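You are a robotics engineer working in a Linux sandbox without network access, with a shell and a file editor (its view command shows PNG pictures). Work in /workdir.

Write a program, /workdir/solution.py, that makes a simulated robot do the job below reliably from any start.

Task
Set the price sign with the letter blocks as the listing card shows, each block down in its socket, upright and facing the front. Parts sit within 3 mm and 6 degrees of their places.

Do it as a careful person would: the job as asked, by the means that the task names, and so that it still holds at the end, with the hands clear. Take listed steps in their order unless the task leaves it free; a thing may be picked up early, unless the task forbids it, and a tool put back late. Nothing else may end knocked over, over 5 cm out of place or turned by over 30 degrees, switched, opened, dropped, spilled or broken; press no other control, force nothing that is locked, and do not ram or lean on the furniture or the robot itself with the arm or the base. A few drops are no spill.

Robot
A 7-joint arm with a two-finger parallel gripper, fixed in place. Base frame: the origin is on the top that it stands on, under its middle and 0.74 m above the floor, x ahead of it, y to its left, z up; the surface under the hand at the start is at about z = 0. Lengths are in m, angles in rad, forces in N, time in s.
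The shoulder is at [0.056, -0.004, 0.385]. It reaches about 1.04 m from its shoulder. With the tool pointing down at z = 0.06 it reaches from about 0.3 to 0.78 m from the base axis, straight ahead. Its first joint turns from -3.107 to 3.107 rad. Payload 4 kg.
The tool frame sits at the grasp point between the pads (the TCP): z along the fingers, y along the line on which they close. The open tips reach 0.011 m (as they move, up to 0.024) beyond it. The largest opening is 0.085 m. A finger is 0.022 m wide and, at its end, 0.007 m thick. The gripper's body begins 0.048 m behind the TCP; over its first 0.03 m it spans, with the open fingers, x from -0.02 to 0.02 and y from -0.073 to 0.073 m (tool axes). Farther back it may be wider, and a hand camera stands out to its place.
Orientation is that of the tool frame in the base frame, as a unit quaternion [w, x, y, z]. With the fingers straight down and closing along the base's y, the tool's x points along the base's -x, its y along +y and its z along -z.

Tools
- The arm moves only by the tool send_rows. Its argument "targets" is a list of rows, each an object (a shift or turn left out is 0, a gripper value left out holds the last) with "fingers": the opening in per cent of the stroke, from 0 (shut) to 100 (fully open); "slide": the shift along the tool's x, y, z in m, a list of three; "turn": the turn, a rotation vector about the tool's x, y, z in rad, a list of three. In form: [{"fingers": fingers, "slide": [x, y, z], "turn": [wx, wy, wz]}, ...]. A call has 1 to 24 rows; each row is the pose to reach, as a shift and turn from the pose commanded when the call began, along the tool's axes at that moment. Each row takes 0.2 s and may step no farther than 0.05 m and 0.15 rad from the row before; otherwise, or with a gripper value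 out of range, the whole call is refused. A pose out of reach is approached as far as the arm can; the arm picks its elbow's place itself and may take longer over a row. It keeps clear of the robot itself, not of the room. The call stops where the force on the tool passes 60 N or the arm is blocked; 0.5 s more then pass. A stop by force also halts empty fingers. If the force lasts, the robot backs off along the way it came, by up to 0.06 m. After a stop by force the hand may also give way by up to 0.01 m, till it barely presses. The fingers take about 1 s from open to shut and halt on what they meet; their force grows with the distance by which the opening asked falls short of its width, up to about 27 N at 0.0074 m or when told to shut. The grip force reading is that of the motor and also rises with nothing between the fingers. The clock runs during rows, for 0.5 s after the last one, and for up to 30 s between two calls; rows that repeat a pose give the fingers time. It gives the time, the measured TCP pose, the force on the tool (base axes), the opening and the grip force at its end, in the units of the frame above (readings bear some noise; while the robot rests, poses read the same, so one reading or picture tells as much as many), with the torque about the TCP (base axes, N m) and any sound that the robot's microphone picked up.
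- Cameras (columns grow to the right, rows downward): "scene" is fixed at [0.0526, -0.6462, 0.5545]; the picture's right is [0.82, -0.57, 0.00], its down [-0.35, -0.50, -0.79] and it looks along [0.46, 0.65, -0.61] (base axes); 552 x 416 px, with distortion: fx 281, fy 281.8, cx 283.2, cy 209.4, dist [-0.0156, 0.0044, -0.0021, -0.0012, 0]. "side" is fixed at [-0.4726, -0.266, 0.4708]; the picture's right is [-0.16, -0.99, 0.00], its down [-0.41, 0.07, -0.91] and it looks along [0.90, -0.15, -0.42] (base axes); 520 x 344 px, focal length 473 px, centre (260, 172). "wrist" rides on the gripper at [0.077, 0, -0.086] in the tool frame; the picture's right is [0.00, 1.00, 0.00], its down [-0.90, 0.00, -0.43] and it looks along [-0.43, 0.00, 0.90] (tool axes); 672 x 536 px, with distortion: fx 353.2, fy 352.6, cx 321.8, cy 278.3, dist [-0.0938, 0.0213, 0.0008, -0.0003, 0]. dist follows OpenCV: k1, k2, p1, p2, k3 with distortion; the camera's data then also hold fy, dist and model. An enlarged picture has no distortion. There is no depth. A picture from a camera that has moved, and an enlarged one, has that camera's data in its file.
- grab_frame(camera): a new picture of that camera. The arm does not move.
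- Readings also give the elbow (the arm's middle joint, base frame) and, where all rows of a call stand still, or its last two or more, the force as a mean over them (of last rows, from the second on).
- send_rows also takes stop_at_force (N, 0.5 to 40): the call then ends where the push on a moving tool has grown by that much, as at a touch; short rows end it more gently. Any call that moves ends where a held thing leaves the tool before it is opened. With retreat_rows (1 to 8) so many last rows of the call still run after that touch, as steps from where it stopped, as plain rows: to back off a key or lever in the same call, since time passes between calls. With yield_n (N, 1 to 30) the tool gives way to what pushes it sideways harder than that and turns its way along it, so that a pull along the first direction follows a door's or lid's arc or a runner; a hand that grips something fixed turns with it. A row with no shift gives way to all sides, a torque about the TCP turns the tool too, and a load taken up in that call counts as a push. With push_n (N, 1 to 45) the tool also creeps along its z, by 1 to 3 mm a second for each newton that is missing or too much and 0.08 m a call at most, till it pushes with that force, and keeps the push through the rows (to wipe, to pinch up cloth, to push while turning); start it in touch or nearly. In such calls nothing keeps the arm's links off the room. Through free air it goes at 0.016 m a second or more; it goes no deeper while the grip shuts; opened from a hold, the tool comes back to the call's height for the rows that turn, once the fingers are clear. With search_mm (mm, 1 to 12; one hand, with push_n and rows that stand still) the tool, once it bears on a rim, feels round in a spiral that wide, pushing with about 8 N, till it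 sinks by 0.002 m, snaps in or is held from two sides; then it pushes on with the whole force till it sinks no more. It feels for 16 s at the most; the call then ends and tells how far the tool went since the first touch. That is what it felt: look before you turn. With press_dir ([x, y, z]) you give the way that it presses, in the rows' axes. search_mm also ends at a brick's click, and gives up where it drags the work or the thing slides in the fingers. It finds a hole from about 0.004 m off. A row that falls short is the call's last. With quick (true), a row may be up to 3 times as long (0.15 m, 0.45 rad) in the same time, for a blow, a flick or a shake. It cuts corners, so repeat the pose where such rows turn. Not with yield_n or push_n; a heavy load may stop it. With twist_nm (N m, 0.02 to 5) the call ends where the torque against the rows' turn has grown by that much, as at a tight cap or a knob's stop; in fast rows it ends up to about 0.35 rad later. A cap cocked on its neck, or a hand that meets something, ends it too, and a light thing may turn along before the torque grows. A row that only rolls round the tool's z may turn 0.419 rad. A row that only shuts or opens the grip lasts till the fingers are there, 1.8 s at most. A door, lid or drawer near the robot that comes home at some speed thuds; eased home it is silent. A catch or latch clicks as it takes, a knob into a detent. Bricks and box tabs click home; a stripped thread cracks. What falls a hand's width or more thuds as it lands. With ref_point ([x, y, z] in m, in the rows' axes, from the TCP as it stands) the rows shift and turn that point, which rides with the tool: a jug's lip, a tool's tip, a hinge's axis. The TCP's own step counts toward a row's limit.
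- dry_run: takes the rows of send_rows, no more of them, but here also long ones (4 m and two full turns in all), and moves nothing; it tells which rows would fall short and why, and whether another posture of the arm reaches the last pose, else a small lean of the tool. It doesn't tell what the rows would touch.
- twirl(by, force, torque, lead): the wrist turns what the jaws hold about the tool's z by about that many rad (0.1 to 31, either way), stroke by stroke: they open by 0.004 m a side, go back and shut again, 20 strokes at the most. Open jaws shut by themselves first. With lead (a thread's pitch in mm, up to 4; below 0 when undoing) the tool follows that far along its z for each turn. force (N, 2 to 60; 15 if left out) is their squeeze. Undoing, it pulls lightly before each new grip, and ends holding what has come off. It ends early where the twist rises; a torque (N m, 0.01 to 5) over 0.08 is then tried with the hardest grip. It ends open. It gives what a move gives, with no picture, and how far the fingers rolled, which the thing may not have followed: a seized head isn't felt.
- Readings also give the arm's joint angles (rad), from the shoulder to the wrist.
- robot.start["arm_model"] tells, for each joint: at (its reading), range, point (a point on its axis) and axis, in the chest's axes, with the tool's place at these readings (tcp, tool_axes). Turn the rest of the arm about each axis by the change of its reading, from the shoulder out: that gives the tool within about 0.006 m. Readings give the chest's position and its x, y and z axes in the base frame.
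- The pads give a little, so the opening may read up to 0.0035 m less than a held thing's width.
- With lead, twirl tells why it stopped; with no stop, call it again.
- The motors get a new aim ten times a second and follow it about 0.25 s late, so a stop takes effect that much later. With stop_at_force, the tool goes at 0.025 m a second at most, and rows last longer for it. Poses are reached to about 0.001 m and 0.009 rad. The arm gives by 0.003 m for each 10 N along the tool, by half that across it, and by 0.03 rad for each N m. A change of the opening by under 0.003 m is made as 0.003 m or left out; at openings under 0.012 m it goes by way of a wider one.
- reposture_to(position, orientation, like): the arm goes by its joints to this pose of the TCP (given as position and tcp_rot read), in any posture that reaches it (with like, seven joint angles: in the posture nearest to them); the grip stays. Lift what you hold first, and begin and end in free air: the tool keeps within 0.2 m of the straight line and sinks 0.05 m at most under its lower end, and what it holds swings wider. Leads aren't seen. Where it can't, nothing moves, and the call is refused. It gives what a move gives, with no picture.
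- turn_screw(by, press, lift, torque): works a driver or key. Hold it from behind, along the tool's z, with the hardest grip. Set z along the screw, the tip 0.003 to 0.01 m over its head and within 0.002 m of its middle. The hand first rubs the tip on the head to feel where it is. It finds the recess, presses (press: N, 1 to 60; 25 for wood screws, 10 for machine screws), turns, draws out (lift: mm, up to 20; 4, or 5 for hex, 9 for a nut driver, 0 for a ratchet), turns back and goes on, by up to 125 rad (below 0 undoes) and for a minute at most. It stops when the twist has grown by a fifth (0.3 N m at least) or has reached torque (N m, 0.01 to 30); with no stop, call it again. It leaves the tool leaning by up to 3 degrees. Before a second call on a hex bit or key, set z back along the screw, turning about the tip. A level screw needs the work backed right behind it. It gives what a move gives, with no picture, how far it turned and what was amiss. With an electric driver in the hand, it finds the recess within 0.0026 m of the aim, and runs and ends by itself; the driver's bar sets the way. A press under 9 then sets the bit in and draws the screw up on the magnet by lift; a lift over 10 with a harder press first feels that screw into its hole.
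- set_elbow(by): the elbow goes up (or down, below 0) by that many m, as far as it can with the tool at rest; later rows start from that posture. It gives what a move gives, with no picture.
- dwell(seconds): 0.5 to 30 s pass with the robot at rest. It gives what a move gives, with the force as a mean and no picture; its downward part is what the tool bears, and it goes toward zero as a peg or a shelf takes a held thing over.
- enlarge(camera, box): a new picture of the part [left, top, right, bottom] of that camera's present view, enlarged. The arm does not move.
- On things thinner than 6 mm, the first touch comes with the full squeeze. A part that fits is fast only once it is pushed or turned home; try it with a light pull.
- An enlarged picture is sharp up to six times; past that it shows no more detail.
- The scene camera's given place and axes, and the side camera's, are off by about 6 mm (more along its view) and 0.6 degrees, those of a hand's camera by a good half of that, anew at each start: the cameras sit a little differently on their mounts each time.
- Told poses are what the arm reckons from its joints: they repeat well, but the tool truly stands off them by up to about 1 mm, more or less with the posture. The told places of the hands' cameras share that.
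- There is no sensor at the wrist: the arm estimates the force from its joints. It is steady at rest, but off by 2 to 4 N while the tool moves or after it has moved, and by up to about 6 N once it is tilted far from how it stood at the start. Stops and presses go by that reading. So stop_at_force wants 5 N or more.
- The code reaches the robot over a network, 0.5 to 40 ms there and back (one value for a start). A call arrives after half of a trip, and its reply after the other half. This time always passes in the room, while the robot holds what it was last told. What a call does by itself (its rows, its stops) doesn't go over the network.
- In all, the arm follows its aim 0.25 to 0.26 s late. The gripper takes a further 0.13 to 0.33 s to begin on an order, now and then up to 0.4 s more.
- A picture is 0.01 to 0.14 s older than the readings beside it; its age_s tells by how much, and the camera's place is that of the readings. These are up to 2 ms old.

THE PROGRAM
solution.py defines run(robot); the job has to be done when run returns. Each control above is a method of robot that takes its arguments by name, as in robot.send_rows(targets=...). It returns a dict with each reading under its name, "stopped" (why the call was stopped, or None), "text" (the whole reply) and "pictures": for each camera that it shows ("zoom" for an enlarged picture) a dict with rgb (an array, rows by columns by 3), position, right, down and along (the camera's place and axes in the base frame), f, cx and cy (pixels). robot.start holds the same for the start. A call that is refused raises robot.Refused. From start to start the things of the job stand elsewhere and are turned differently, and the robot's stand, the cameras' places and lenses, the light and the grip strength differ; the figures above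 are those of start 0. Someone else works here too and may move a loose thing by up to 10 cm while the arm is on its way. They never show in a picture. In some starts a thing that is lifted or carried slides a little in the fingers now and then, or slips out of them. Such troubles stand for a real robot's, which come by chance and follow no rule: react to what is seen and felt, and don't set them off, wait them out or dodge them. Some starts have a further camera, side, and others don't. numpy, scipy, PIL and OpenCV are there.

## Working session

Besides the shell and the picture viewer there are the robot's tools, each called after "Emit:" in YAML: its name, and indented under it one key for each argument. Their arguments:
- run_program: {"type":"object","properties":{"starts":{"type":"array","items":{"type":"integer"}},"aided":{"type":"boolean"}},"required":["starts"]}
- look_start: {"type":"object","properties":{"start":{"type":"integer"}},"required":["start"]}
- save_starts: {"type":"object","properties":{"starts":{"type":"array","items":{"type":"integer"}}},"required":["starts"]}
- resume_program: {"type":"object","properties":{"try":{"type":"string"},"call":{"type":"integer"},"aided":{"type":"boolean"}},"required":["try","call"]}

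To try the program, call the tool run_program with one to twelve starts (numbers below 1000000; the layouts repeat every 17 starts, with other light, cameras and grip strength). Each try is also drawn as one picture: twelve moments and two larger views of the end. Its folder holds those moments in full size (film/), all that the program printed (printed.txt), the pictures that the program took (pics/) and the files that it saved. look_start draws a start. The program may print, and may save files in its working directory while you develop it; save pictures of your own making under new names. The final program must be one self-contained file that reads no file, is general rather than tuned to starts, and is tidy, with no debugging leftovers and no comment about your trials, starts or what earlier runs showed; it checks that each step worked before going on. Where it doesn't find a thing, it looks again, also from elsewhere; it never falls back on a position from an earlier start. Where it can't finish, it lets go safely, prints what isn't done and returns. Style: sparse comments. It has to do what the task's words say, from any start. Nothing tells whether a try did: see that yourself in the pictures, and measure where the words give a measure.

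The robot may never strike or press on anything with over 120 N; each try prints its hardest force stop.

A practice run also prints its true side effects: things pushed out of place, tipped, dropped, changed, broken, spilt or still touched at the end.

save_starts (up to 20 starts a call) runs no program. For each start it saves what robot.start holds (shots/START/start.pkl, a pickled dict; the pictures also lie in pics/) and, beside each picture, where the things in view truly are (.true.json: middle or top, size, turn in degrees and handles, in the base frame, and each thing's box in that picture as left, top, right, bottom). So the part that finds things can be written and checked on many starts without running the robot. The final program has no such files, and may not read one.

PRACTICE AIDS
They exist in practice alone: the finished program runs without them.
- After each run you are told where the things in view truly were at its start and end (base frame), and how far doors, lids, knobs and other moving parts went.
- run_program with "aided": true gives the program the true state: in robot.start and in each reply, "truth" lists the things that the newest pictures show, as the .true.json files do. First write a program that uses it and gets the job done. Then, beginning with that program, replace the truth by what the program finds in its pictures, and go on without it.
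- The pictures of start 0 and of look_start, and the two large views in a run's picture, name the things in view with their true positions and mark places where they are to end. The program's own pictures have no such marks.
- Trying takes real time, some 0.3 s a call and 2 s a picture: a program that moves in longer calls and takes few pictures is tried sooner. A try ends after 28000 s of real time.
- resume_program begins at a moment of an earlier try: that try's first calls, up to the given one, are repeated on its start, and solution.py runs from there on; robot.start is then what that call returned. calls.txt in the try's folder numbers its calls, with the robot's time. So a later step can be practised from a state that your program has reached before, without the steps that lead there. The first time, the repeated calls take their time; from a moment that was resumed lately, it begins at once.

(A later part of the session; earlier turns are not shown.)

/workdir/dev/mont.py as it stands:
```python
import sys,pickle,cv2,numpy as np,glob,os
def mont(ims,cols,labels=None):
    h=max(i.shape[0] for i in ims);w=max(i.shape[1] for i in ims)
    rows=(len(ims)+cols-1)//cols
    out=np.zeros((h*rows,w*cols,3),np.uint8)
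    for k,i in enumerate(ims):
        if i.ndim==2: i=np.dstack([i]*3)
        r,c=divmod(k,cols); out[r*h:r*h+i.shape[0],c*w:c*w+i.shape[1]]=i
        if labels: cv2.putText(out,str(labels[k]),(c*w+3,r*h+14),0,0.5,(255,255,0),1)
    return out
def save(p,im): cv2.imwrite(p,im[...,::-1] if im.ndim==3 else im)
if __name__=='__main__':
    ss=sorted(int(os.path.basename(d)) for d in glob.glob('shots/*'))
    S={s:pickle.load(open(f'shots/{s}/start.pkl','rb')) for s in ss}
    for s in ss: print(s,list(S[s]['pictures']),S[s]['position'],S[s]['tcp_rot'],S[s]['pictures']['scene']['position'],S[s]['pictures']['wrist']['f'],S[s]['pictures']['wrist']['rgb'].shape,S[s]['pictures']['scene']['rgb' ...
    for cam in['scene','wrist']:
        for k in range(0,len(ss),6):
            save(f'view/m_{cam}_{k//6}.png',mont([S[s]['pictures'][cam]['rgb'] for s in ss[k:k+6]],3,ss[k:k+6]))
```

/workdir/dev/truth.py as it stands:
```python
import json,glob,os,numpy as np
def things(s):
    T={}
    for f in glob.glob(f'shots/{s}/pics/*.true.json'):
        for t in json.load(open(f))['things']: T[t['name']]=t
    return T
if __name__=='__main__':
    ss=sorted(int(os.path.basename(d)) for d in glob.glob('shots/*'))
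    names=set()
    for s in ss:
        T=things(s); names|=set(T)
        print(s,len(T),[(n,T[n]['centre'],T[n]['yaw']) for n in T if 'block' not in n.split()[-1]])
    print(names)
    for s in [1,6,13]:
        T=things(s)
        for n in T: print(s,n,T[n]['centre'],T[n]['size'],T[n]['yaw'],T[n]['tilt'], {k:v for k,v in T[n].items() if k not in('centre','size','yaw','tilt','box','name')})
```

View /workdir/view/m_side.png

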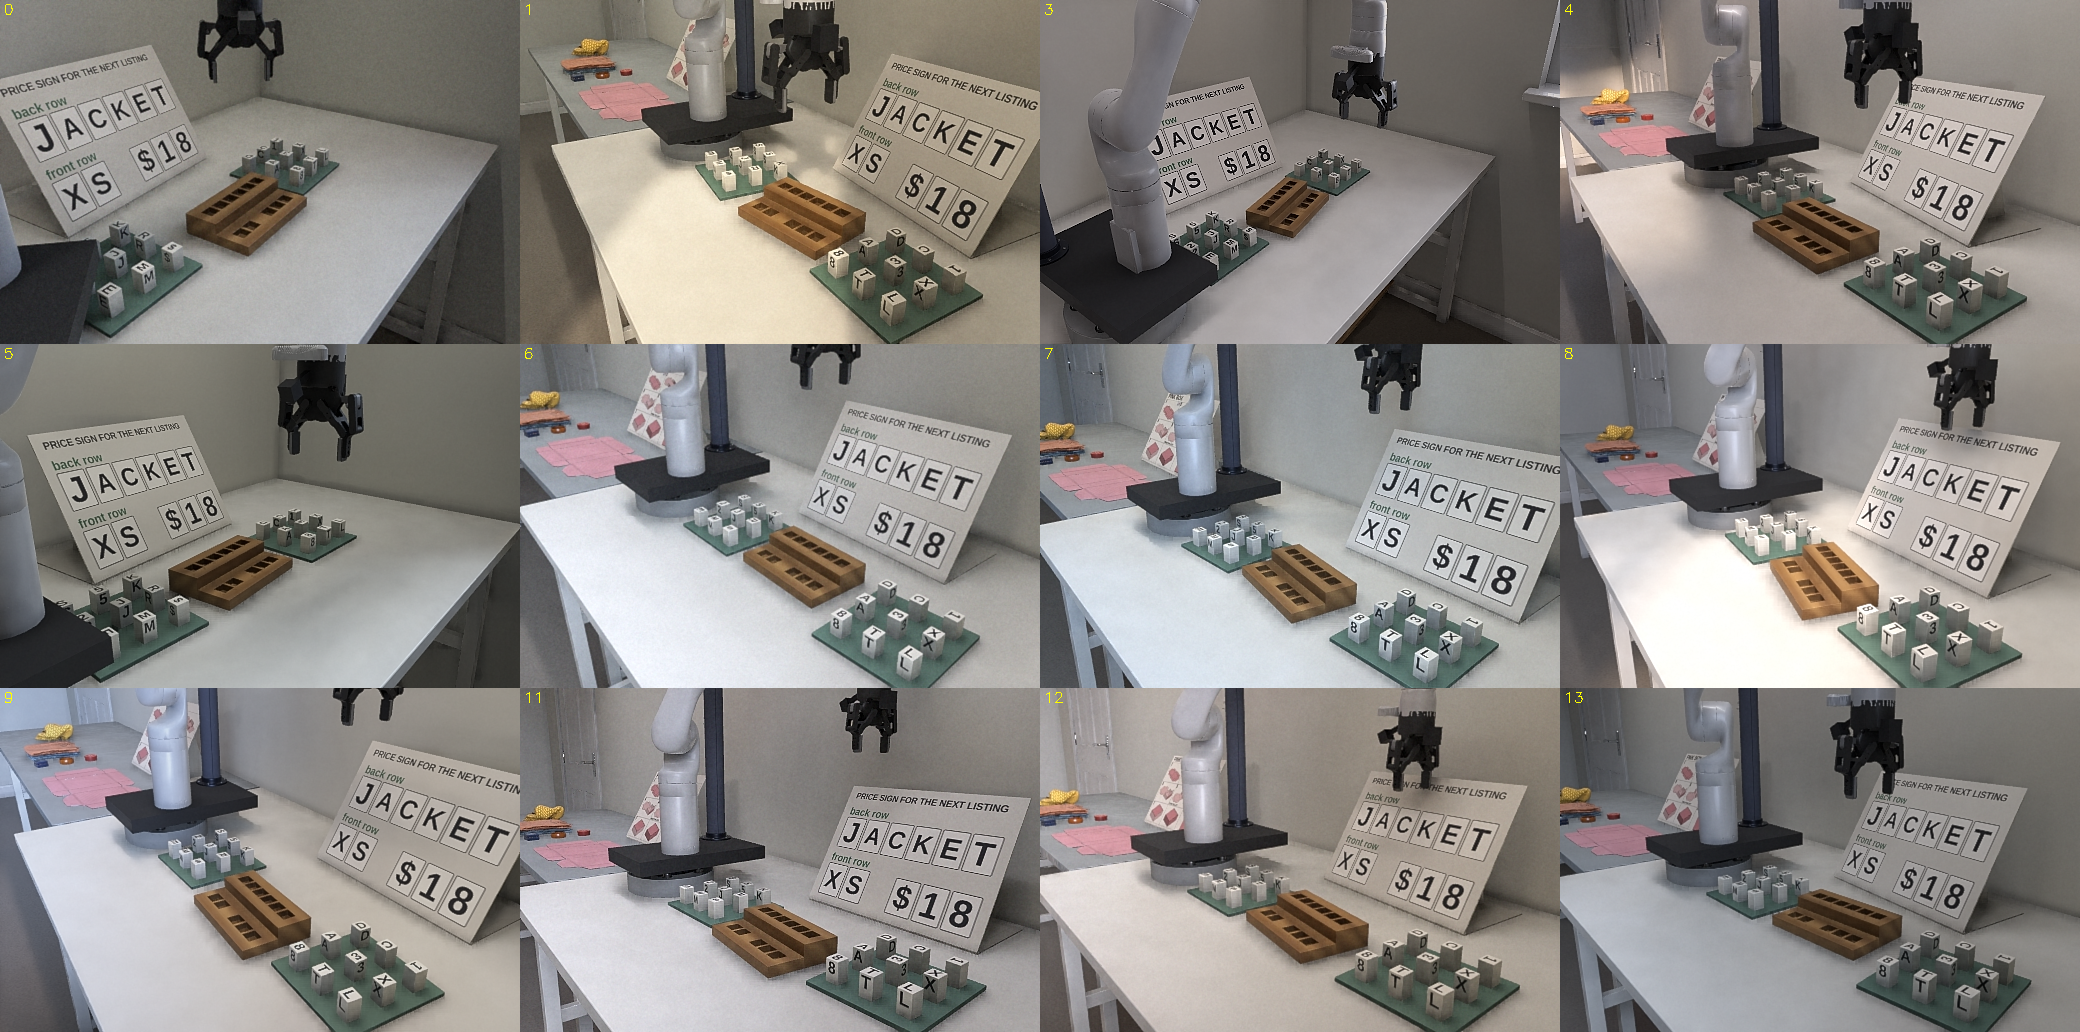

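Emit:
save_starts:
  starts: [17,18,19,27,34,36,44,51,104,112]

```text
shots/17: start.pkl, pics/000_scene.true.json, pics/000_wrist.true.json, pics/000_side.true.json
shots/18: start.pkl, pics/000_scene.true.json, pics/000_wrist.true.json, pics/000_side.true.json
shots/19: start.pkl, pics/000_scene.true.json, pics/000_wrist.true.json, pics/000_side.true.json
shots/27: start.pkl, pics/000_scene.true.json, pics/000_wrist.true.json, pics/000_side.true.json
shots/34: start.pkl, pics/000_scene.true.json, pics/000_wrist.true.json, pics/000_side.true.json
shots/36: start.pkl, pics/000_scene.true.json, pics/000_wrist.true.json, pics/000_side.true.json
shots/44: start.pkl, pics/000_scene.true.json, pics/000_wrist.true.json, pics/000_side.true.json
shots/51: start.pkl, pics/000_scene.true.json, pics/000_wrist.true.json, pics/000_side.true.json
shots/104: start.pkl, pics/000_scene.true.json, pics/000_wrist.true.json, pics/000_side.true.json
shots/112: start.pkl, pics/000_scene.true.json, pics/000_wrist.true.json, pics/000_side.true.json
```

```bash
cd /workdir; python3 - <<'E'
import pickle,sys
sys.path.insert(0,'dev')
from mont import *
from truth import things
ss=[17,18,19,27,34,36,44,51,104,112]
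S={s:pickle.load(open(f'shots/{s}/start.pkl','rb')) for s in ss}
save('view/m.png',mont([S[s]['pictures']['scene']['rgb'] for s in ss],4,ss))
for s in ss:
    T=things(s)
    print(s,s%17,list(S[s]['pictures']),S[s]['position'],S[s]['pictures']['wrist']['f'],[(n[-12:],T[n]['centre'][:2],T[n]['yaw']) for n in T if n in('price sign base','letter e block','letter s block','letter x block','listing card')])
ss=sorted(int(os.path.basename(d)) for d in glob.glob('shots/*'))
for n in ['letter e block','letter s block','letter j block','dollar sign block','letter k block','letter x block','digit one block','letter c block']:
    print(n,[round(float(np.hypot(things(s)[n]['centre'][0]-0.06,things(s)[n]['centre'][1])),3) for s in ss if n in things(s)])
E
```

```text
17 0 ['scene', 'wrist', 'side'] [0.1207, -0.4435, 0.3255] 353.2 [('ce sign base', [0.308, -0.373], -42.0), ('tter e block', [0.078, -0.145], -133.0), ('tter x block', [0.562, -0.528], -43.0), ('tter s block', [0.163, -0.055], -45.0)]
18 1 ['scene', 'wrist', 'side'] [0.5369, 0.2233, 0.2819] 353.2 [('ce sign base', [0.484, -0.001], 12.0), ('tter e block', [0.167, -0.044], -96.0), ('tter x block', [0.777, 0.023], -1.0), ('tter s block', [0.18, 0.079], -8.0), ('listing card', [0.529, 0.291], -3.0)]
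19 2 ['scene', 'wrist', 'side'] [0.4176, -0.3479, 0.3187] 353.2 [('ce sign base', [0.474, -0.02], -1.0), ('tter e block', [0.168, -0.05], -85.0), ('tter x block', [0.79, 0.019], 3.0), ('tter s block', [0.157, 0.073], 3.0)]
27 10 ['scene', 'wrist', 'side'] [0.5027, -0.2064, 0.3597] 353.2 [('ce sign base', [0.466, -0.009], 2.0), ('tter e block', [0.163, -0.042], -95.0), ('tter x block', [0.786, 0.011], 0.0), ('tter s block', [0.173, 0.081], -7.0)]
34 0 ['scene', 'wrist', 'side'] [0.1483, -0.4423, 0.3066] 353.2 [('ce sign base', [0.308, -0.373], -42.0), ('tter e block', [0.078, -0.145], -133.0), ('tter x block', [0.562, -0.528], -43.0), ('tter s block', [0.163, -0.055], -45.0)]
36 2 ['scene', 'wrist', 'side'] [0.5085, -0.1906, 0.3592] 353.2 [('ce sign base', [0.474, -0.02], -1.0), ('tter e block', [0.168, -0.05], -85.0), ('tter x block', [0.79, 0.019], 3.0), ('tter s block', [0.157, 0.073], 3.0)]
44 10 ['scene', 'wrist', 'side'] [0.4942, -0.2262, 0.3035] 353.2 [('ce sign base', [0.466, -0.009], 2.0), ('tter e block', [0.163, -0.042], -95.0), ('tter x block', [0.786, 0.011], 0.0), ('tter s block', [0.173, 0.081], -7.0)]
51 0 ['scene', 'wrist', 'side'] [0.531, -0.1142, 0.2742] 353.2 [('ce sign base', [0.308, -0.373], -42.0), ('tter e block', [0.078, -0.145], -133.0), ('tter x block', [0.562, -0.528], -43.0), ('tter s block', [0.163, -0.055], -45.0), ('listing card', [0.515, -0.102], -39.0)]
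104 2 ['scene', 'wrist', 'side'] [0.5005, -0.117, 0.298] 353.2 [('ce sign base', [0.474, -0.02], -1.0), ('tter e block', [0.168, -0.05], -85.0), ('tter x block', [0.79, 0.019], 3.0), ('tter s block', [0.157, 0.073], 3.0)]
112 10 ['scene', 'wrist', 'side'] [0.3317, -0.28, 0.3379] 353.2 [('ce sign base', [0.466, -0.009], 2.0), ('tter e block', [0.163, -0.042], -95.0), ('tter x block', [0.786, 0.011], 0.0), ('tter s block', [0.173, 0.081], -7.0)]
letter e block [0.146, 0.116, 0.129, 0.121, 0.116, 0.124, 0.129, 0.117, 0.119, 0.127, 0.123, 0.129, 0.117, 0.13, 0.121, 0.146, 0.116, 0.119, 0.111, 0.146, 0.119, 0.111, 0.146, 0.119, 0.111]
letter s block [0.117, 0.144, 0.15, 0.138, 0.144, 0.15, 0.123, 0.145, 0.133, 0.139, 0.13, 0.136, 0.128, 0.139, 0.139, 0.117, 0.144, 0.121, 0.139, 0.117, 0.121, 0.139, 0.117, 0.121, 0.139]
letter j block [0.177, 0.175, 0.186, 0.175, 0.176, 0.184, 0.171, 0.177, 0.172, 0.18, 0.172, 0.179, 0.168, 0.181, 0.176, 0.177, 0.175, 0.165, 0.171, 0.177, 0.165, 0.171, 0.177, 0.165, 0.171]
dollar sign block [0.254, 0.237, 0.25, 0.241, 0.238, 0.246, 0.243, 0.239, 0.238, 0.246, 0.24, 0.247, 0.235, 0.248, 0.241, 0.254, 0.237, 0.234, 0.233, 0.254, 0.234, 0.233, 0.254, 0.234, 0.233]
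letter k block [0.238, 0.252, 0.261, 0.249, 0.253, 0.26, 0.24, 0.253, 0.245, 0.252, 0.244, 0.251, 0.241, 0.253, 0.251, 0.238, 0.252, 0.236, 0.247, 0.238, 0.236, 0.247, 0.238, 0.236, 0.247]
letter x block [0.729, 0.717, 0.728, 0.724, 0.726, 0.726, 0.733, 0.718, 0.727, 0.718, 0.735, 0.736, 0.723, 0.721, 0.732, 0.729, 0.717, 0.73, 0.726, 0.729, 0.73, 0.726, 0.729, 0.73, 0.726]
digit one block [0.726, 0.722, 0.732, 0.726, 0.732, 0.724, 0.734, 0.724, 0.734, 0.718, 0.736, 0.732, 0.734, 0.731, 0.736, 0.726, 0.722, 0.729, 0.729, 0.726, 0.729, 0.729, 0.726, 0.729, 0.729]
letter c block [0.664, 0.66, 0.671, 0.664, 0.671, 0.662, 0.672, 0.663, 0.673, 0.656, 0.674, 0.67, 0.672, 0.671, 0.675, 0.664, 0.66, 0.668, 0.667, 0.664, 0.668, 0.667, 0.664, 0.668, 0.667]
```

View /workdir/view/m.png

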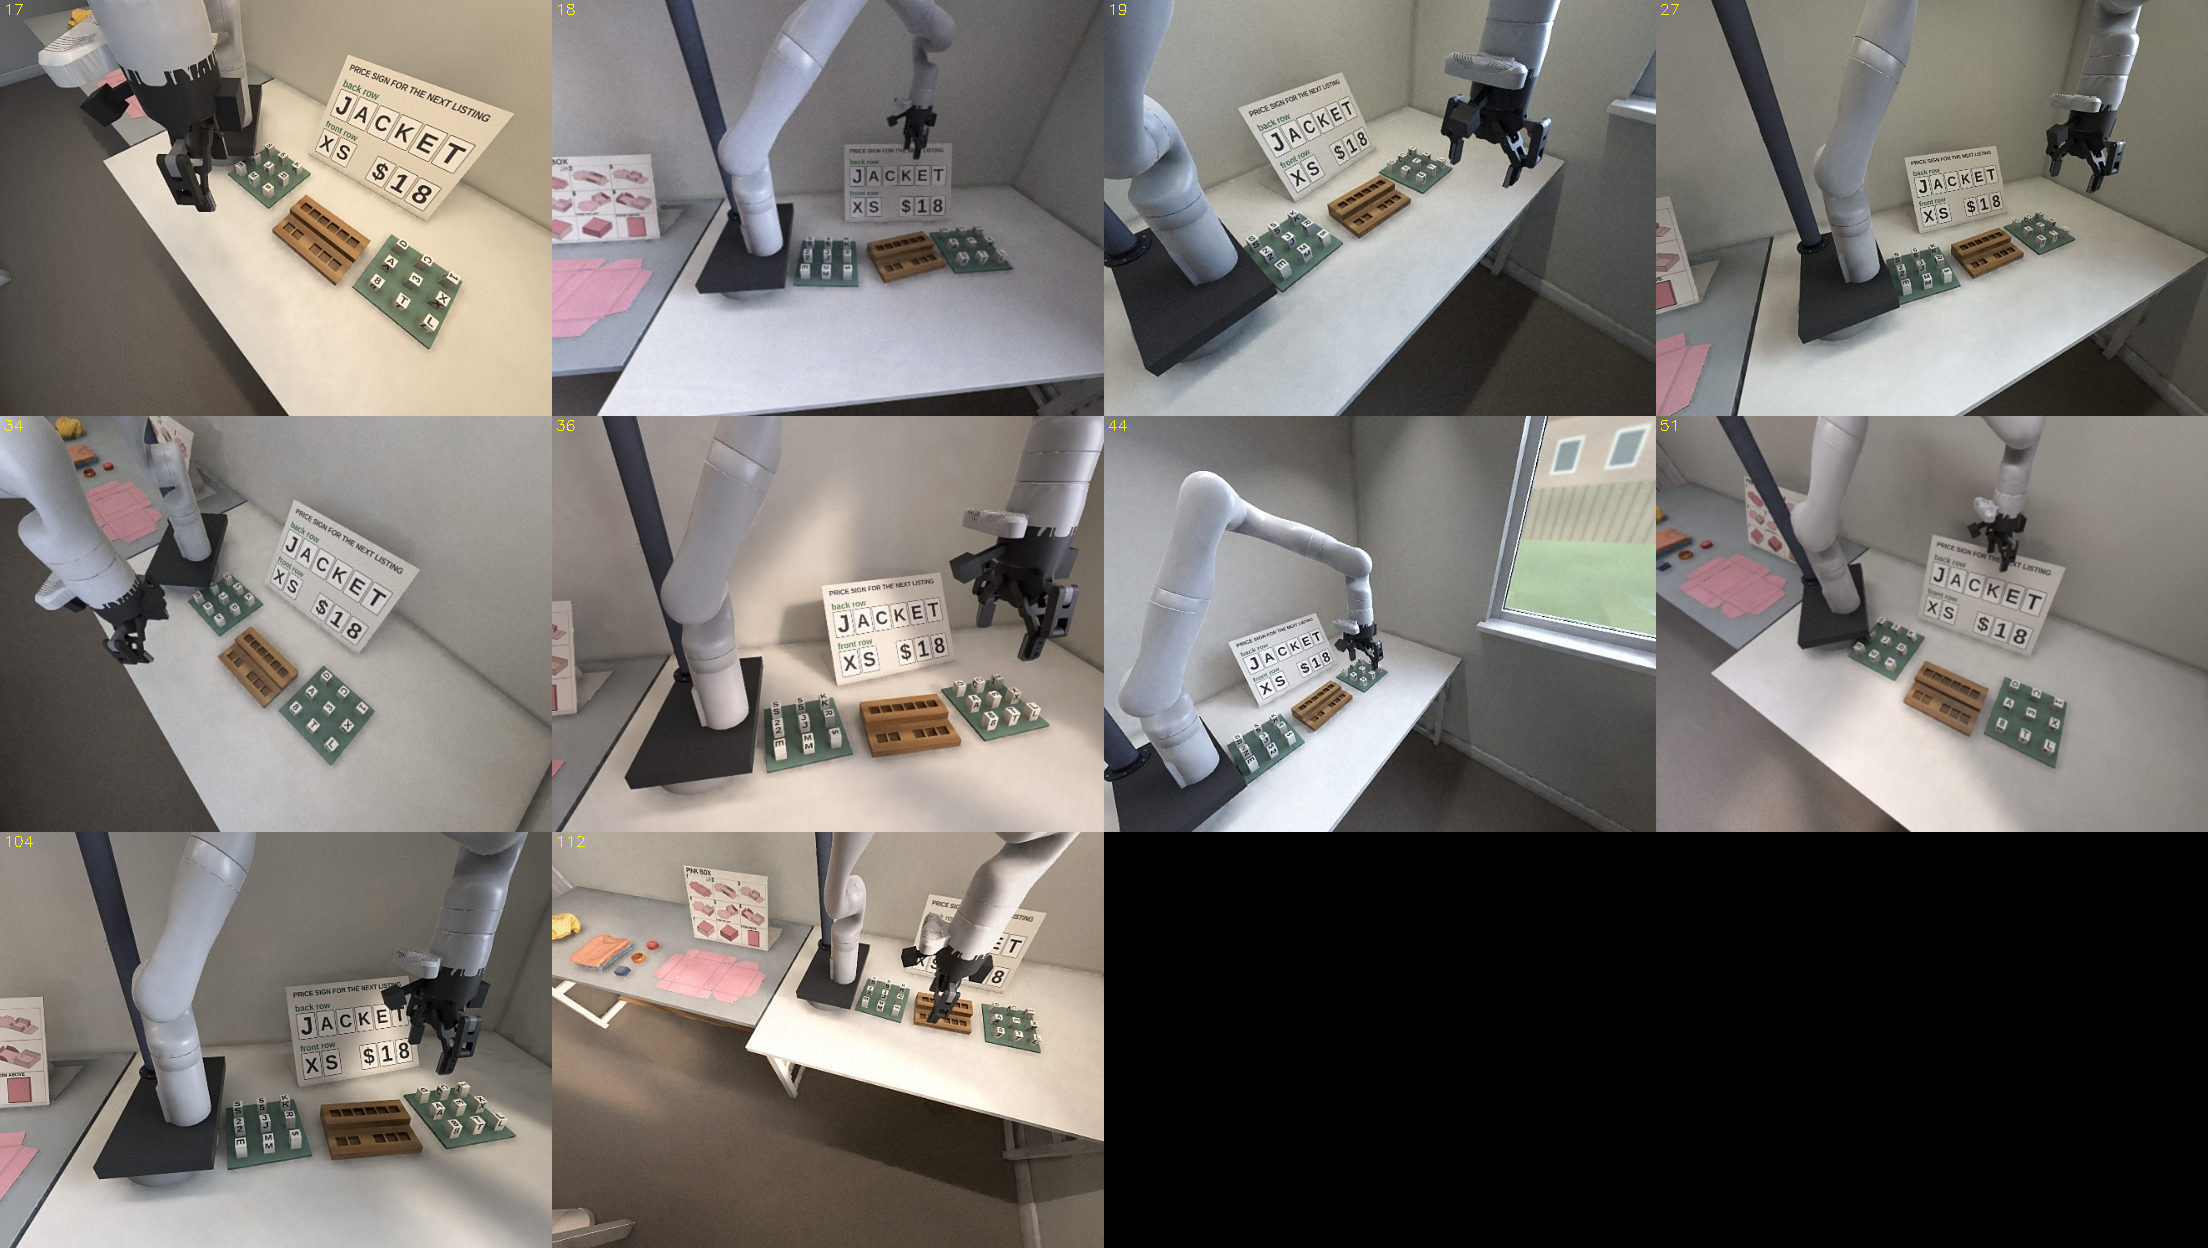

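```bash
cd /workdir; cat > dev/lib0.py <<'E'
import pickle, time, os
import numpy as np
from scipy.spatial.transform import Rotation as Rot
def q2R(q): return Rot.from_quat([q[1],q[2],q[3],q[0]]).as_matrix()
def R2q(R):
    q=Rot.from_matrix(R).as_quat(); return [float(q[3]),float(q[0]),float(q[1]),float(q[2])]
def Rz(a): return Rot.from_rotvec([0,0,a]).as_matrix()
def Ry(a): return Rot.from_rotvec([0,a,0]).as_matrix()
def Rx(a): return Rot.from_rotvec([a,0,0]).as_matrix()
OUT=np.diag([1.,-1,-1])
class D:
    def __init__(s,robot): s.r=robot; s.last=robot.start; s.n=0
    def pose(s): return np.array(s.last['position']),q2R(s.last['tcp_rot'])
    def rows(s,p,R,step=0.045):
        p0,R0=s.pose(); d=R0.T@(np.array(p)-p0); w=Rot.from_matrix(R0.T@R).as_rotvec()
        n=max(1,int(np.ceil(max(np.linalg.norm(d)/step,np.linalg.norm(w)/0.14))))
        return [dict(slide=list(map(float,d*k/n)),turn=list(map(float,w*k/n))) for k in range(1,n+1)]
    def go(s,p,R,fingers=None,step=0.045,**kw):
        t=s.rows(p,R,step)
        if fingers is not None:
            for r in t: r['fingers']=fingers
        s.last=s.r.send_rows(targets=t[:24],**kw)
        if len(t)>24: return s.go(p,R,fingers,step,**kw)
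        p1,R1=s.pose()
        print('go',np.round(p,3),'err',np.round((p1-p)*1000,1),np.round(Rot.from_matrix(R1@R.T).as_rotvec(),4),s.last['stopped'],s.last['joint angles'],s.last['wrist_force'])
        return s.last
    def keep(s,name,rep):
        pickle.dump(dict(rep,_last={k:v for k,v in s.last.items() if k!='pictures'}),open(f'{s.n:03d}_{name}.pkl','wb')); s.n+=1
        return rep
    def shot(s,cam='wrist'): return s.keep(cam,s.r.grab_frame(camera=cam))
    def zoom(s,cam,box): return s.keep('z'+cam,s.r.enlarge(camera=cam,box=[int(b) for b in box]))
def proj(pic,P):
    d=np.asarray(P)-pic['position']; x=d@pic['right']; y=d@pic['down']; z=d@pic['along']
    return np.stack([pic['cx']+pic['f']*x/z,pic['cy']+pic.get('fy',pic['f'])*y/z],-1)
E
cat dev/lib0.py > solution.py; cat >> solution.py <<'E'
def run(robot):
    d=D(robot)
    print([m for m in dir(robot) if not m.startswith('_')], os.getcwd())
    r=robot.reposture_to(position=[0.42,0.0,0.2],orientation=R2q(OUT),like=[0,0.5,0,1.8,0,0.9,0]); d.last=r
    print(r['text'][:900]); print(list(r))
    r=d.go([0.42,0,0.12],OUT); print(list(r),list(r['pictures'])); print(r['text'][:900])
    r=d.shot(); print(list(r),r['text'][:400])
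    c=proj(r['pictures']['wrist'],[0.484,0,0.03])
    r=d.zoom('wrist',[c[0]-100,c[1]-80,c[0]+100,c[1]+80]); print(list(r),r['text'][:400]); print({k:(v.shape if k=='rgb' else v) for k,v in r['pictures']['zoom'].items()})
    for cam in ['scene','side']:
        r=d.shot(cam); c=proj(r['pictures'][cam],[0.42,0,0.22]); h=65 if cam=='scene' else 90
        d.zoom(cam,[c[0]-h,c[1]-h,c[0]+h,c[1]+h])
        c=proj(r['pictures'][cam],[0.05,0,0.1]); h=90
        d.zoom(cam,[c[0]-h,c[1]-h,c[0]+h,c[1]+h])
    d.go([0.42,0,0.12],OUT,fingers=35); d.go([0.42,0,0.12],OUT,fingers=35)
    d.shot()
    for cam in ['scene','side']:
        r=d.shot(cam); c=proj(r['pictures'][cam],[0.42,0,0.22]); h=65 if cam=='scene' else 90
        d.zoom(cam,[c[0]-h,c[1]-h,c[0]+h,c[1]+h])
    d.go([0.64,0.02,0.13],OUT)
    r=d.shot(); c=proj(r['pictures']['wrist'],[0.715,0.023,0.046])
    d.zoom('wrist',[c[0]-150,max(0,c[1]-120),c[0]+150,c[1]+120])
    d.go([0.42,0,0.16],OUT)
    d.go([0.27,0.0,0.14],Ry(0.3)@OUT)
    d.shot()
    for p,R in [([0.167,-0.044,0.04],Ry(0.6)@OUT),([0.167,-0.044,0.04],Ry(0.45)@OUT),([0.167,-0.044,0.04],Ry(0.3)@OUT),([0.167,-0.044,0.04],Ry(0.6)@OUT@Rz(3.1)),([0.14,0.0,0.04],Ry(0.6)@OUT),([0.1,0.0,0.04],Ry(0.6)@OUT)]:
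        t=d.rows(p,R)
        try:
            r=robot.dry_run(targets=t[:24]); print(p,{k:v for k,v in r.items() if k in('stopped',)},list(r),r['text'][:500])
        except robot.Refused as e: print('refused',e)
E
```

```text
(no output)
```

Emit:
run_program:
  starts: [1]
  aided: true

```text
start 1: the program ran to its end; ended at 17 s after 29 calls; force stops 0; side effects: none; picture: runs/004_start1/film.png
truly, at the start (base frame, m): price sign base middle [0.484, -0.001, 0.022], turned 12.0 degrees; letter j block middle [0.235, 0.011, 0.027], turned -2.0 degrees; letter a block middle [0.653, 0.023, 0.027], turned -2.0 degrees; letter c block middle [0.715, 0.085, 0.027], turned -90.0 degrees; letter k block middle [0.303, 0.066, 0.027], turned -5.0 degrees; letter e block middle [0.167, -0.044, 0.027], turned -96.0 degrees; letter t block middle [0.715, -0.039, 0.027], turned 0.0 degrees; letter x block middle [0.777, 0.023, 0.027], turned -1.0 degrees; letter s block middle [0.18, 0.079, 0.027], turned -8.0 degrees; dollar sign block middle [0.29, -0.057, 0.027], turned -97.0 degrees; digit one block middle [0.777, 0.085, 0.027], turned -91.0 degrees; digit eight block middle [0.653, -0.039, 0.027], turned -2.0 degrees; letter d block middle [0.653, 0.085, 0.027], turned 88.0 degrees; digit three block middle [0.715, 0.023, 0.027], turned 92.0 degrees; second block board middle [0.715, 0.023, 0.004], turned 0.0 degrees; letter l block middle [0.777, -0.039, 0.027], turned -4.0 degrees
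truly, at the end (base frame, m): price sign base middle [0.484, -0.001, 0.022], turned 12.0 degrees; letter j block middle [0.235, 0.011, 0.027], turned -2.0 degrees; letter a block middle [0.653, 0.023, 0.027], turned -2.0 degrees; letter c block middle [0.715, 0.085, 0.027], turned -90.0 degrees; letter k block middle [0.303, 0.066, 0.027], turned -5.0 degrees; letter e block middle [0.167, -0.044, 0.027], turned -96.0 degrees; letter t block middle [0.715, -0.039, 0.027], turned 0.0 degrees; letter x block middle [0.777, 0.023, 0.027], turned -1.0 degrees; letter s block middle [0.18, 0.079, 0.027], turned -8.0 degrees; dollar sign block middle [0.29, -0.057, 0.027], turned -97.0 degrees; digit one block middle [0.777, 0.085, 0.027], turned -91.0 degrees; digit eight block middle [0.653, -0.039, 0.027], turned -2.0 degrees; letter r block middle [0.297, 0.004, 0.027], turned -98.0 degrees; letter m block middle [0.228, -0.051, 0.027], turned -8.0 degrees; digit five block middle [0.242, 0.073, 0.027], turned -9.0 degrees; first block board middle [0.235, 0.011, 0.004], turned -6.0 degrees
oint angles: [-0.094, 0.641, -0.126, 2.145, 0.209, 0.368, -0.199]
elbow: [0.3088, -0.029, 0.7229]
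joints allow a turn about the tool's z of: [4.189, -4.189]
chest position: [0.0001, 0.0, 0.3846]
chest axes: [[1.0, 0.0, 0.0], [0.0, 1.0, 0.0], [0.0, 0.0, 1.0]]
['stopped', 'text', 'taken', 'truth', 'pictures'] taken
['stopped', 'text', '3.15 times; it has an f, cx and cy of its own', 'truth', 'pictures'] 3.15 times; it has an f, cx and cy of its own
{'position': array([0.4959, 0.0015, 0.2066]), 'right': array([ 2.4e-03, -1.0e+00,  8.0e-04]), 'down': array([-0.9023, -0.0018,  0.4311]), 'along': array([-0.4311, -0.0018, -0.9023]), 'f': 1113.9, 'cx': 328.2, 'cy': 728.6, 'age_s': 0.021, 'rgb': (538, 672, 3)}
go [0.42 0.   0.12] err [ 0.4 -0.5 -0.3] [0.    0.    0.004] None [-0.096, 0.642, -0.124, 2.143, 0.211, 0.367, -0.197] [-0.8, -0.6, 0.5]
go [0.42 0.   0.12] err [ 0.3 -0.4  0.8] [ 0.     0.    -0.006] None [-0.094, 0.641, -0.124, 2.143, 0.206, 0.37, -0.202] [0.9, 0.5, 0.2]
go [0.64 0.02 0.13] err [-0.4  1.1 -0.8] [ 0.     0.002 -0.002] None [-0.059, 0.941, -0.178, 1.319, 0.183, 0.901, -0.164] [0.3, -0.1, 0.3]
go [0.42 0.   0.16] err [ 0.4 -0.9  0. ] [ 0.    -0.004  0.008] None [-0.138, 0.541, -0.176, 2.122, 0.194, 0.489, -0.18] [0.8, -0.4, 0.8]
go [0.27 0.   0.14] err [-0.7  0.4  0.5] [-0.0003 -0.0009 -0.002 ] None [-0.136, 0.571, -0.175, 2.33, 0.164, 0.552, -0.182] [1.1, -0.8, -0.6]
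[0.167, -0.044, 0.04] {'stopped': None} ['stopped', 'text', 'every row is in reach', 'truth', 'pictures'] every row is in reach
[0.167, -0.044, 0.04] {'stopped': None} ['stopped', 'text', 'every row is in reach', 'truth', 'pictures'] every row is in reach
[0.167, -0.044, 0.04] {'stopped': None} ['stopped', 'text', 'would fall short', 'truth', 'pictures'] would fall short: row 3, 4 (row 3: joint 4 at its end (1 is at the shoulder); short by 0.022 m and 0.0 rad; no clear posture reaches the last pose from here; it does with the tool turned by [0.244, 0.0, -0.07] rad about the base axes)
[0.167, -0.044, 0.04] {'stopped': None} ['stopped', 'text', 'every row is in reach', 'truth', 'pictures'] every row is in reach
[0.14, 0.0, 0.04] {'stopped': None} ['stopped', 'text', 'every row is in reach', 'truth', 'pictures'] every row is in reach
[0.1, 0.0, 0.04] {'stopped': None} ['stopped', 'text', 'would fall short', 'truth', 'pictures'] would fall short: row 5 (row 5: joint 4 at its end (1 is at the shoulder); short by 0.04 m and 0.052 rad; no clear posture reaches the last pose from here)
```

```bash
cd /workdir; ls runs/004_start1 runs/004_start1/pics; head -c 3500 runs/004_start1/printed.txt; cat runs/004_start1/calls.txt | cut -c1-150 | head -12
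```

```text
runs/004_start1:
000_wrist.pkl
001_zwrist.pkl
002_scene.pkl
003_zscene.pkl
004_zscene.pkl
005_side.pkl
006_zside.pkl
007_zside.pkl
008_wrist.pkl
009_scene.pkl
010_zscene.pkl
011_side.pkl
012_zside.pkl
013_wrist.pkl
014_zwrist.pkl
015_wrist.pkl
calls.txt
film
film.png
pics
printed.txt
solution.py

runs/004_start1/pics:
000_scene.json
000_scene.png
000_side.json
000_side.png
000_wrist.json
000_wrist.png
004_wrist.json
004_wrist.png
005_zoom.json
005_zoom.png
006_scene.json
006_scene.png
007_zoom.json
007_zoom.png
008_zoom.json
008_zoom.png
009_side.json
009_side.png
010_zoom.json
010_zoom.png
011_zoom.json
011_zoom.png
014_wrist.json
014_wrist.png
015_scene.json
015_scene.png
016_zoom.json
016_zoom.png
017_side.json
017_side.png
018_zoom.json
018_zoom.png
020_wrist.json
020_wrist.png
021_zoom.json
021_zoom.png
025_wrist.json
025_wrist.png
['Refused', 'start'] /workdir/runs/004_start1
clock: 7.8
position: [0.4204, -0.0, 0.1997]
tcp_rot: [0.001, 1.0, -0.002, 0.001]
wrist_force: [-1.0, -2.2, -0.5]
wrist_torque: [0.36, -0.28, -0.08]
opening: 0.0853
grip_force: 0.0
joint angles: [-0.152, 0.45, -0.199, 2.082, 0.15, 0.621, -0.152]
elbow: [0.2391, -0.0329, 0.764]
chest position: [0.0001, 0.0, 0.3846]
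chest axes: [[1.0, 0.0, 0.0], [0.0, 1.0, 0.0], [0.0, 0.0, 1.0]]
['stopped', 'text', 'clock', 'position', 'tcp_rot', 'wrist_force', 'wrist_torque', 'opening', 'grip_force', 'joint angles', 'elbow', 'chest position', 'chest axes', 'truth', 'pictures']
go [0.42 0.   0.12] err [-0.8  0.7  0.2] [0.    0.002 0.004] None [-0.094, 0.641, -0.126, 2.145, 0.209, 0.368, -0.199] [-0.6, -0.4, 1.7]
['stopped', 'text', 'clock', 'position', 'tcp_rot', 'wrist_force', 'wrist_torque', 'opening', 'grip_force', 'joint angles', 'elbow', "joints allow a turn about the tool's z of", 'chest position', 'chest axes', 'truth', 'pictures'] []
clock: 8.8
position: [0.4192, 0.0007, 0.1202]
tcp_rot: [0.0, 1.0, 0.002, -0.001]
wrist_force: [-0.6, -0.4, 1.7]
wrist_torque: [0.05, -0.13, -0.09]
opening: 0.0853
grip_force: 0.0
joint angles: [-0.094, 0.641, -0.126, 2.145, 0.209, 0.368, -0.199]
elbow: [0.3088, -0.029, 0.7229]
joints allow a turn about the tool's z of: [4.189, -4.189]
chest position: [0.0001, 0.0, 0.3846]
chest axes: [[1.0, 0.0, 0.0], [0.0, 1.0, 0.0], [0.0, 0.0, 1.0]]
['stopped', 'text', 'taken', 'truth', 'pictures'] taken
['stopped', 'text', '3.15 times; it has an f, cx and cy of its own', 'truth', 'pictures'] 3.15 times; it has an f, cx and cy of its own
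{'position': array([0.4959, 0.0015, 0.2066]), 'right': array([ 2.4e-03, -1.0e+00,  8.0e-04]), 'down': array([-0.9023, -0.0018,  0.4311]), 'along': array([-0.4311, -0.0018, -0.9023]), 'f': 1113.9, 'cx': 328.2, 'cy': 728.6, 'age_s': 0.021, 'rgb': (538, 672, 3)}
go [0.42 0.   0.12] err [ 0.4 -0.5 -0.3] [0.    0.    0.004] None [-0.096, 0.642, -0.124, 2.143, 0.211, 0.367, -0.197] [-0.8, -0.6, 0.5]
go [0.42 0.   0.12] err [ 0.3 -0.4  0.8] [ 0.     0.    -0.006] None [-0.094, 0.641, -0.124, 2.143, 0.206, 0.37, -0.202] [0.9, 0.5, 0.2]
go [0.64 0.02 0.13] err [-0.4  1.1 -0.8] [ 0.     0.002 -0.002] None [-0.059, 0.941, -0.178, 1.319, 0.183, 0.901, -0.164] [0.3, -0.1, 0.3]
go [0.42 0.   0.16] err [ 0.4 -0.9  0. ] [ 0.    -0.004  0.008] None [-0.138, 0.541, -0.176, 2.122, 0.194, 0.489, -0.18] [0.8, -0.4, 0.8]
go [0.27 0.   0.14] err [-0.7  0.4  0.5] [-0.0003 -0.0009 -0.002 ] None [-0.136, 0.571, -0.175, 2.33, 0.164, 0.552, -0.182] [1.1, -0.8, -0.6]
[0.167, -0.044, 0.04] {'stopped': None} ['stopped', 'text', 'every row is in reach', 'truth', 'pictures'] every row is in reach
[0.167, -0.044, 0.04] {'stopped': None} ['stopped', 'text', 'every row is in reach', 'truth', 'pictures'] every row is in reach
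[0.167, -0.044, 0.04] {'stopped': None} ['stopped', 'text', 'would fall short', 'truth', 'pictures'] would fall short: row 3, 4 (row 3: joint 4 at its end (1 is at the shoulder); short by 0.022 m and 0.0 rad; no clear posture reaches the last pose from here; it does with the tool turned by [0.244, 0.0, -0.07] rad about the base axes)
[0.167, -0.044, 0.04] {'stopped': None} ['stopped', 'text', 'every row is in reach', 'truth', 'pictures'] every row is in reach
[0.14, 0.0, 0.04] {'stopped': None} ['stopped', 'text', 'every row is in reach', 'truth', 'pictures'] every row is in reach
[0.1, 0.0, 0.04] {'stopped': None} ['stopped', 'text', 'would fall short', 'truth', 'pictu1 7.8 s reposture_to
2 8.8 s send_rows
3 8.8 s grab_frame
4 8.8 s enlarge
5 8.9 s grab_frame
6 8.9 s enlarge
7 9.0 s enlarge
8 9.0 s grab_frame
9 9.1 s enlarge
10 9.1 s enlarge
11 10.3 s send_rows
12 11.1 s send_rows
```

```bash
cd /workdir; cat > dev/m.py <<'E'
import sys; sys.path.insert(0,'/workdir/dev')
from mont import *
cols=int(sys.argv[1]); fs=sys.argv[2:]
save('/workdir/view/m.png',mont([cv2.imread(f)[...,::-1] for f in fs],cols,[os.path.basename(f)[:-4] for f in fs]))
E
P=runs/004_start1/pics; python3 dev/m.py 3 $P/004_wrist.png $P/005_zoom.png $P/014_wrist.png $P/020_wrist.png $P/021_zoom.png $P/025_wrist.png; cp view/m.png view/m1.png; python3 dev/m.py 3 $P/007_zoom.png $P/008_zoom.png $P/016_zoom.png $P/010_zoom.png $P/011_zoom.png $P/018_zoom.png
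```

```text
(no output)
```

View /workdir/view/m1.png

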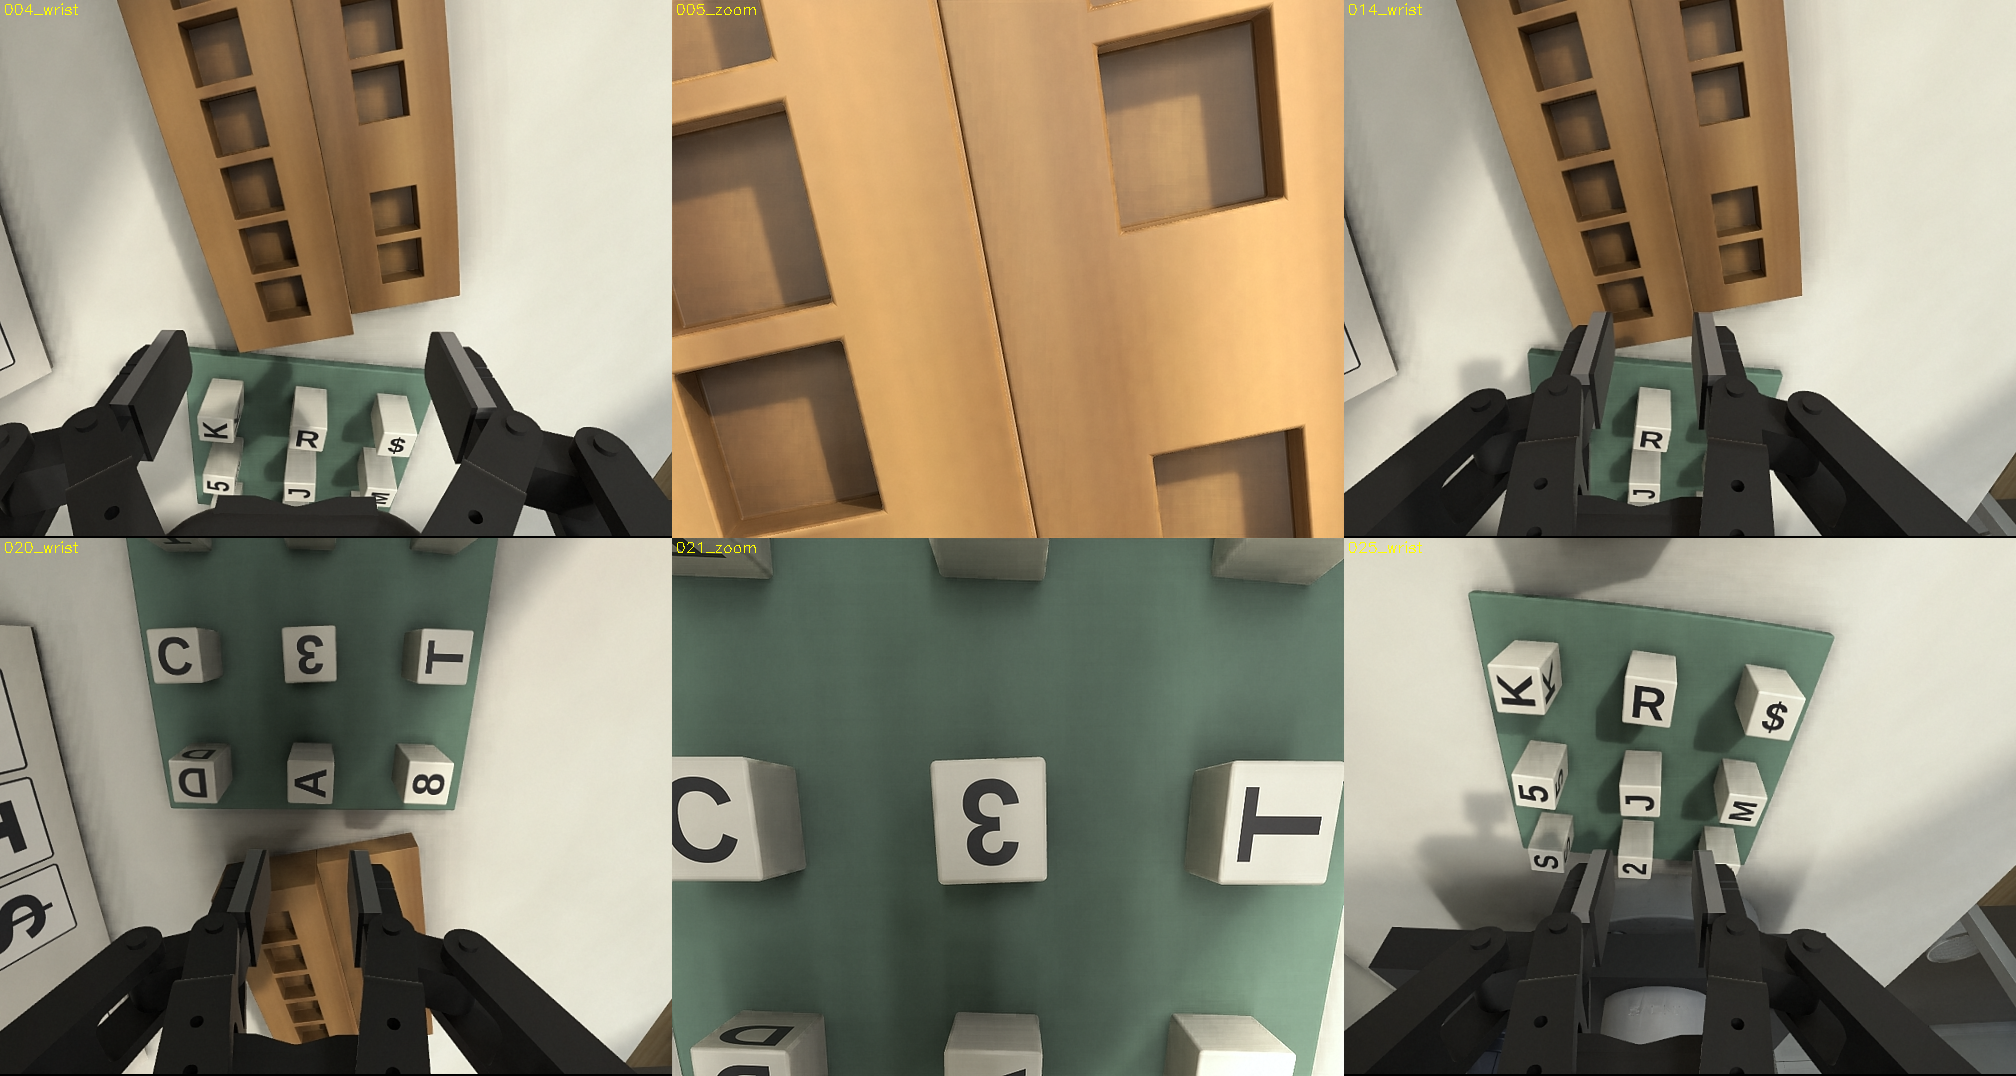

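View /workdir/view/m.png

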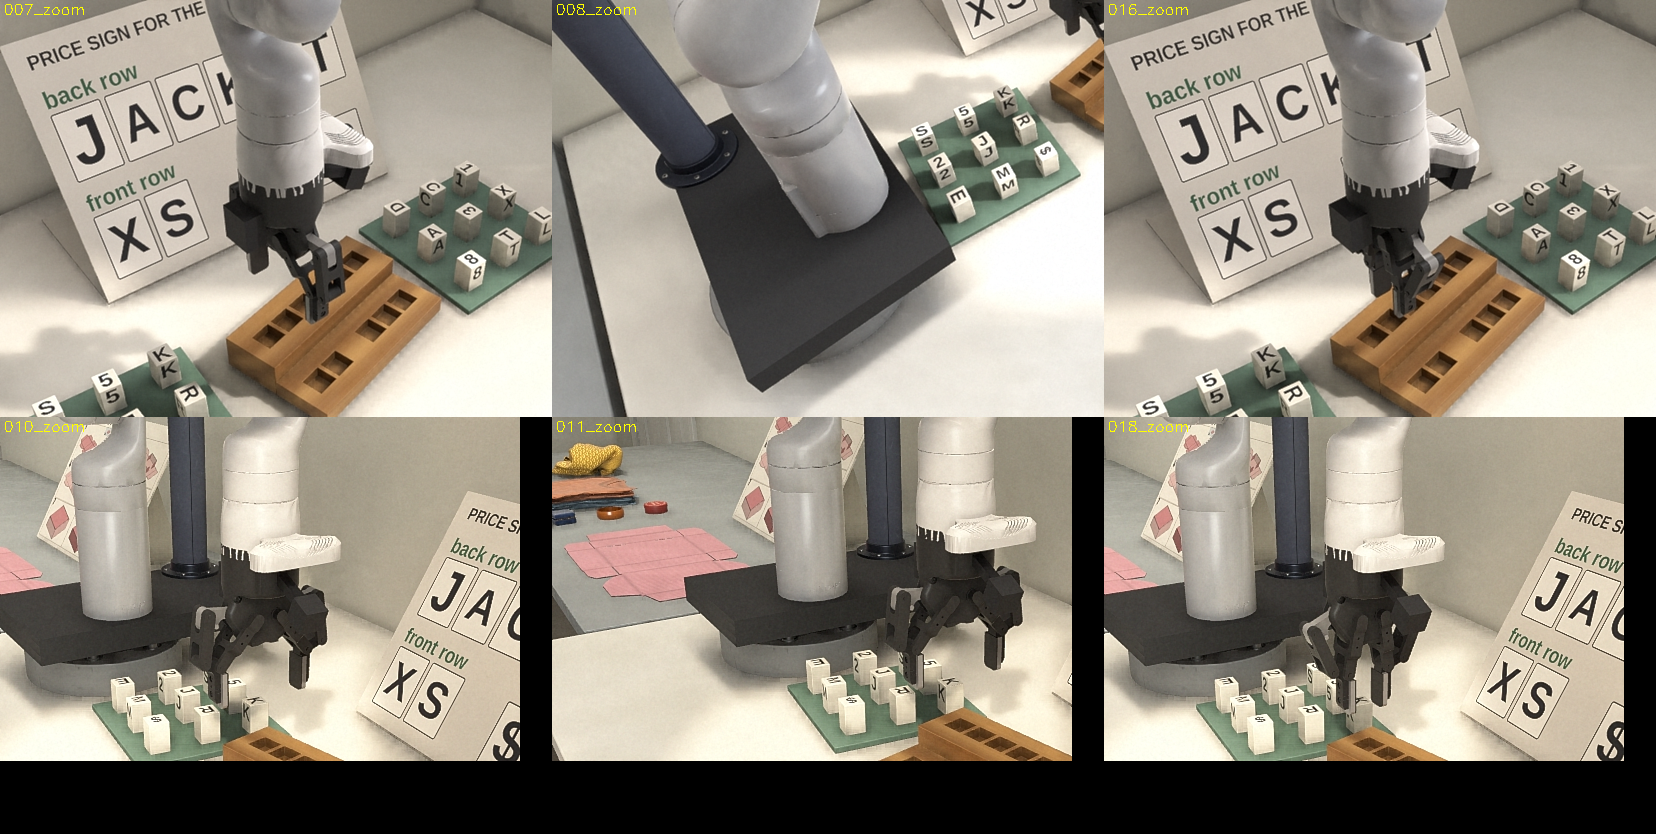

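```bash
cd /workdir; cat dev/lib0.py > solution.py; cat >> solution.py <<'E'
def run(robot):
    d=D(robot)
    d.last=robot.reposture_to(position=[0.5,-0.1,0.22],orientation=R2q(OUT),like=[0,0.5,0,1.8,0,0.9,0])
    cam=robot.start['pictures']['side']
    P=np.array([0.62,-0.12,0.16])
    v=cam['position']-(P+[0,0,0.08]); v/=np.linalg.norm(v)
    z=np.array([0,0,-1.]); z-=v*(z@v); z/=np.linalg.norm(z)
    Rxv=np.stack([v,np.cross(z,v),z],1)
    for R,fing in [(Rxv@Rz(-np.pi/2),45),(Rxv,45),(Rxv,28),(Rxv,100),(Rxv@Rz(np.pi/2),100)]:
        d.go(P,R,fingers=fing); d.last=robot.send_rows(targets=[dict(fingers=fing)]); print(d.last['opening'])
        c=proj(cam,P-R[:,2]*0.075); h=95
        d.zoom('side',[c[0]-h*1.5,max(0,c[1]-h),c[0]+h*1.5,max(0,c[1]-h)+2*h])
    B=np.array([0.484,0,0.03])
    for yaw,lean,dist in [(0,-0.3,0.24),(1.57,-0.1,0.24),(-1.57,-0.1,0.24),(0,0.1,0.2),(2.3,0,0.22),(-2.3,0,0.22)]:
        R=Rz(yaw)@Ry(lean)@OUT
        look=np.array([-0.15,0,0.99]); look/=np.linalg.norm(look)
        p=B-R@look*dist-R@np.array([0.077,0,-0.086])
        if abs(yaw)>1.5: d.go([0.45,0,0.2],Rz(np.sign(yaw)*0.7)@OUT)
        d.go(p,R)
        r=d.shot()
        d.zoom('wrist',[120,0,520,320])
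        if abs(yaw)>1.5: d.go([0.45,0,0.2],Rz(np.sign(yaw)*0.7)@OUT)
    d.go([0.3,0.0,0.25],Ry(0.3)@OUT); d.shot()
    d.go([0.25,-0.1,0.25],Rz(-0.7)@Ry(0.4)@OUT); d.shot()
    d.go([0.3,0.0,0.25],Ry(0.3)@OUT)
    d.go([0.25,0.1,0.25],Rz(0.7)@Ry(0.4)@OUT); d.shot()
E
```

```text
(no output)
```

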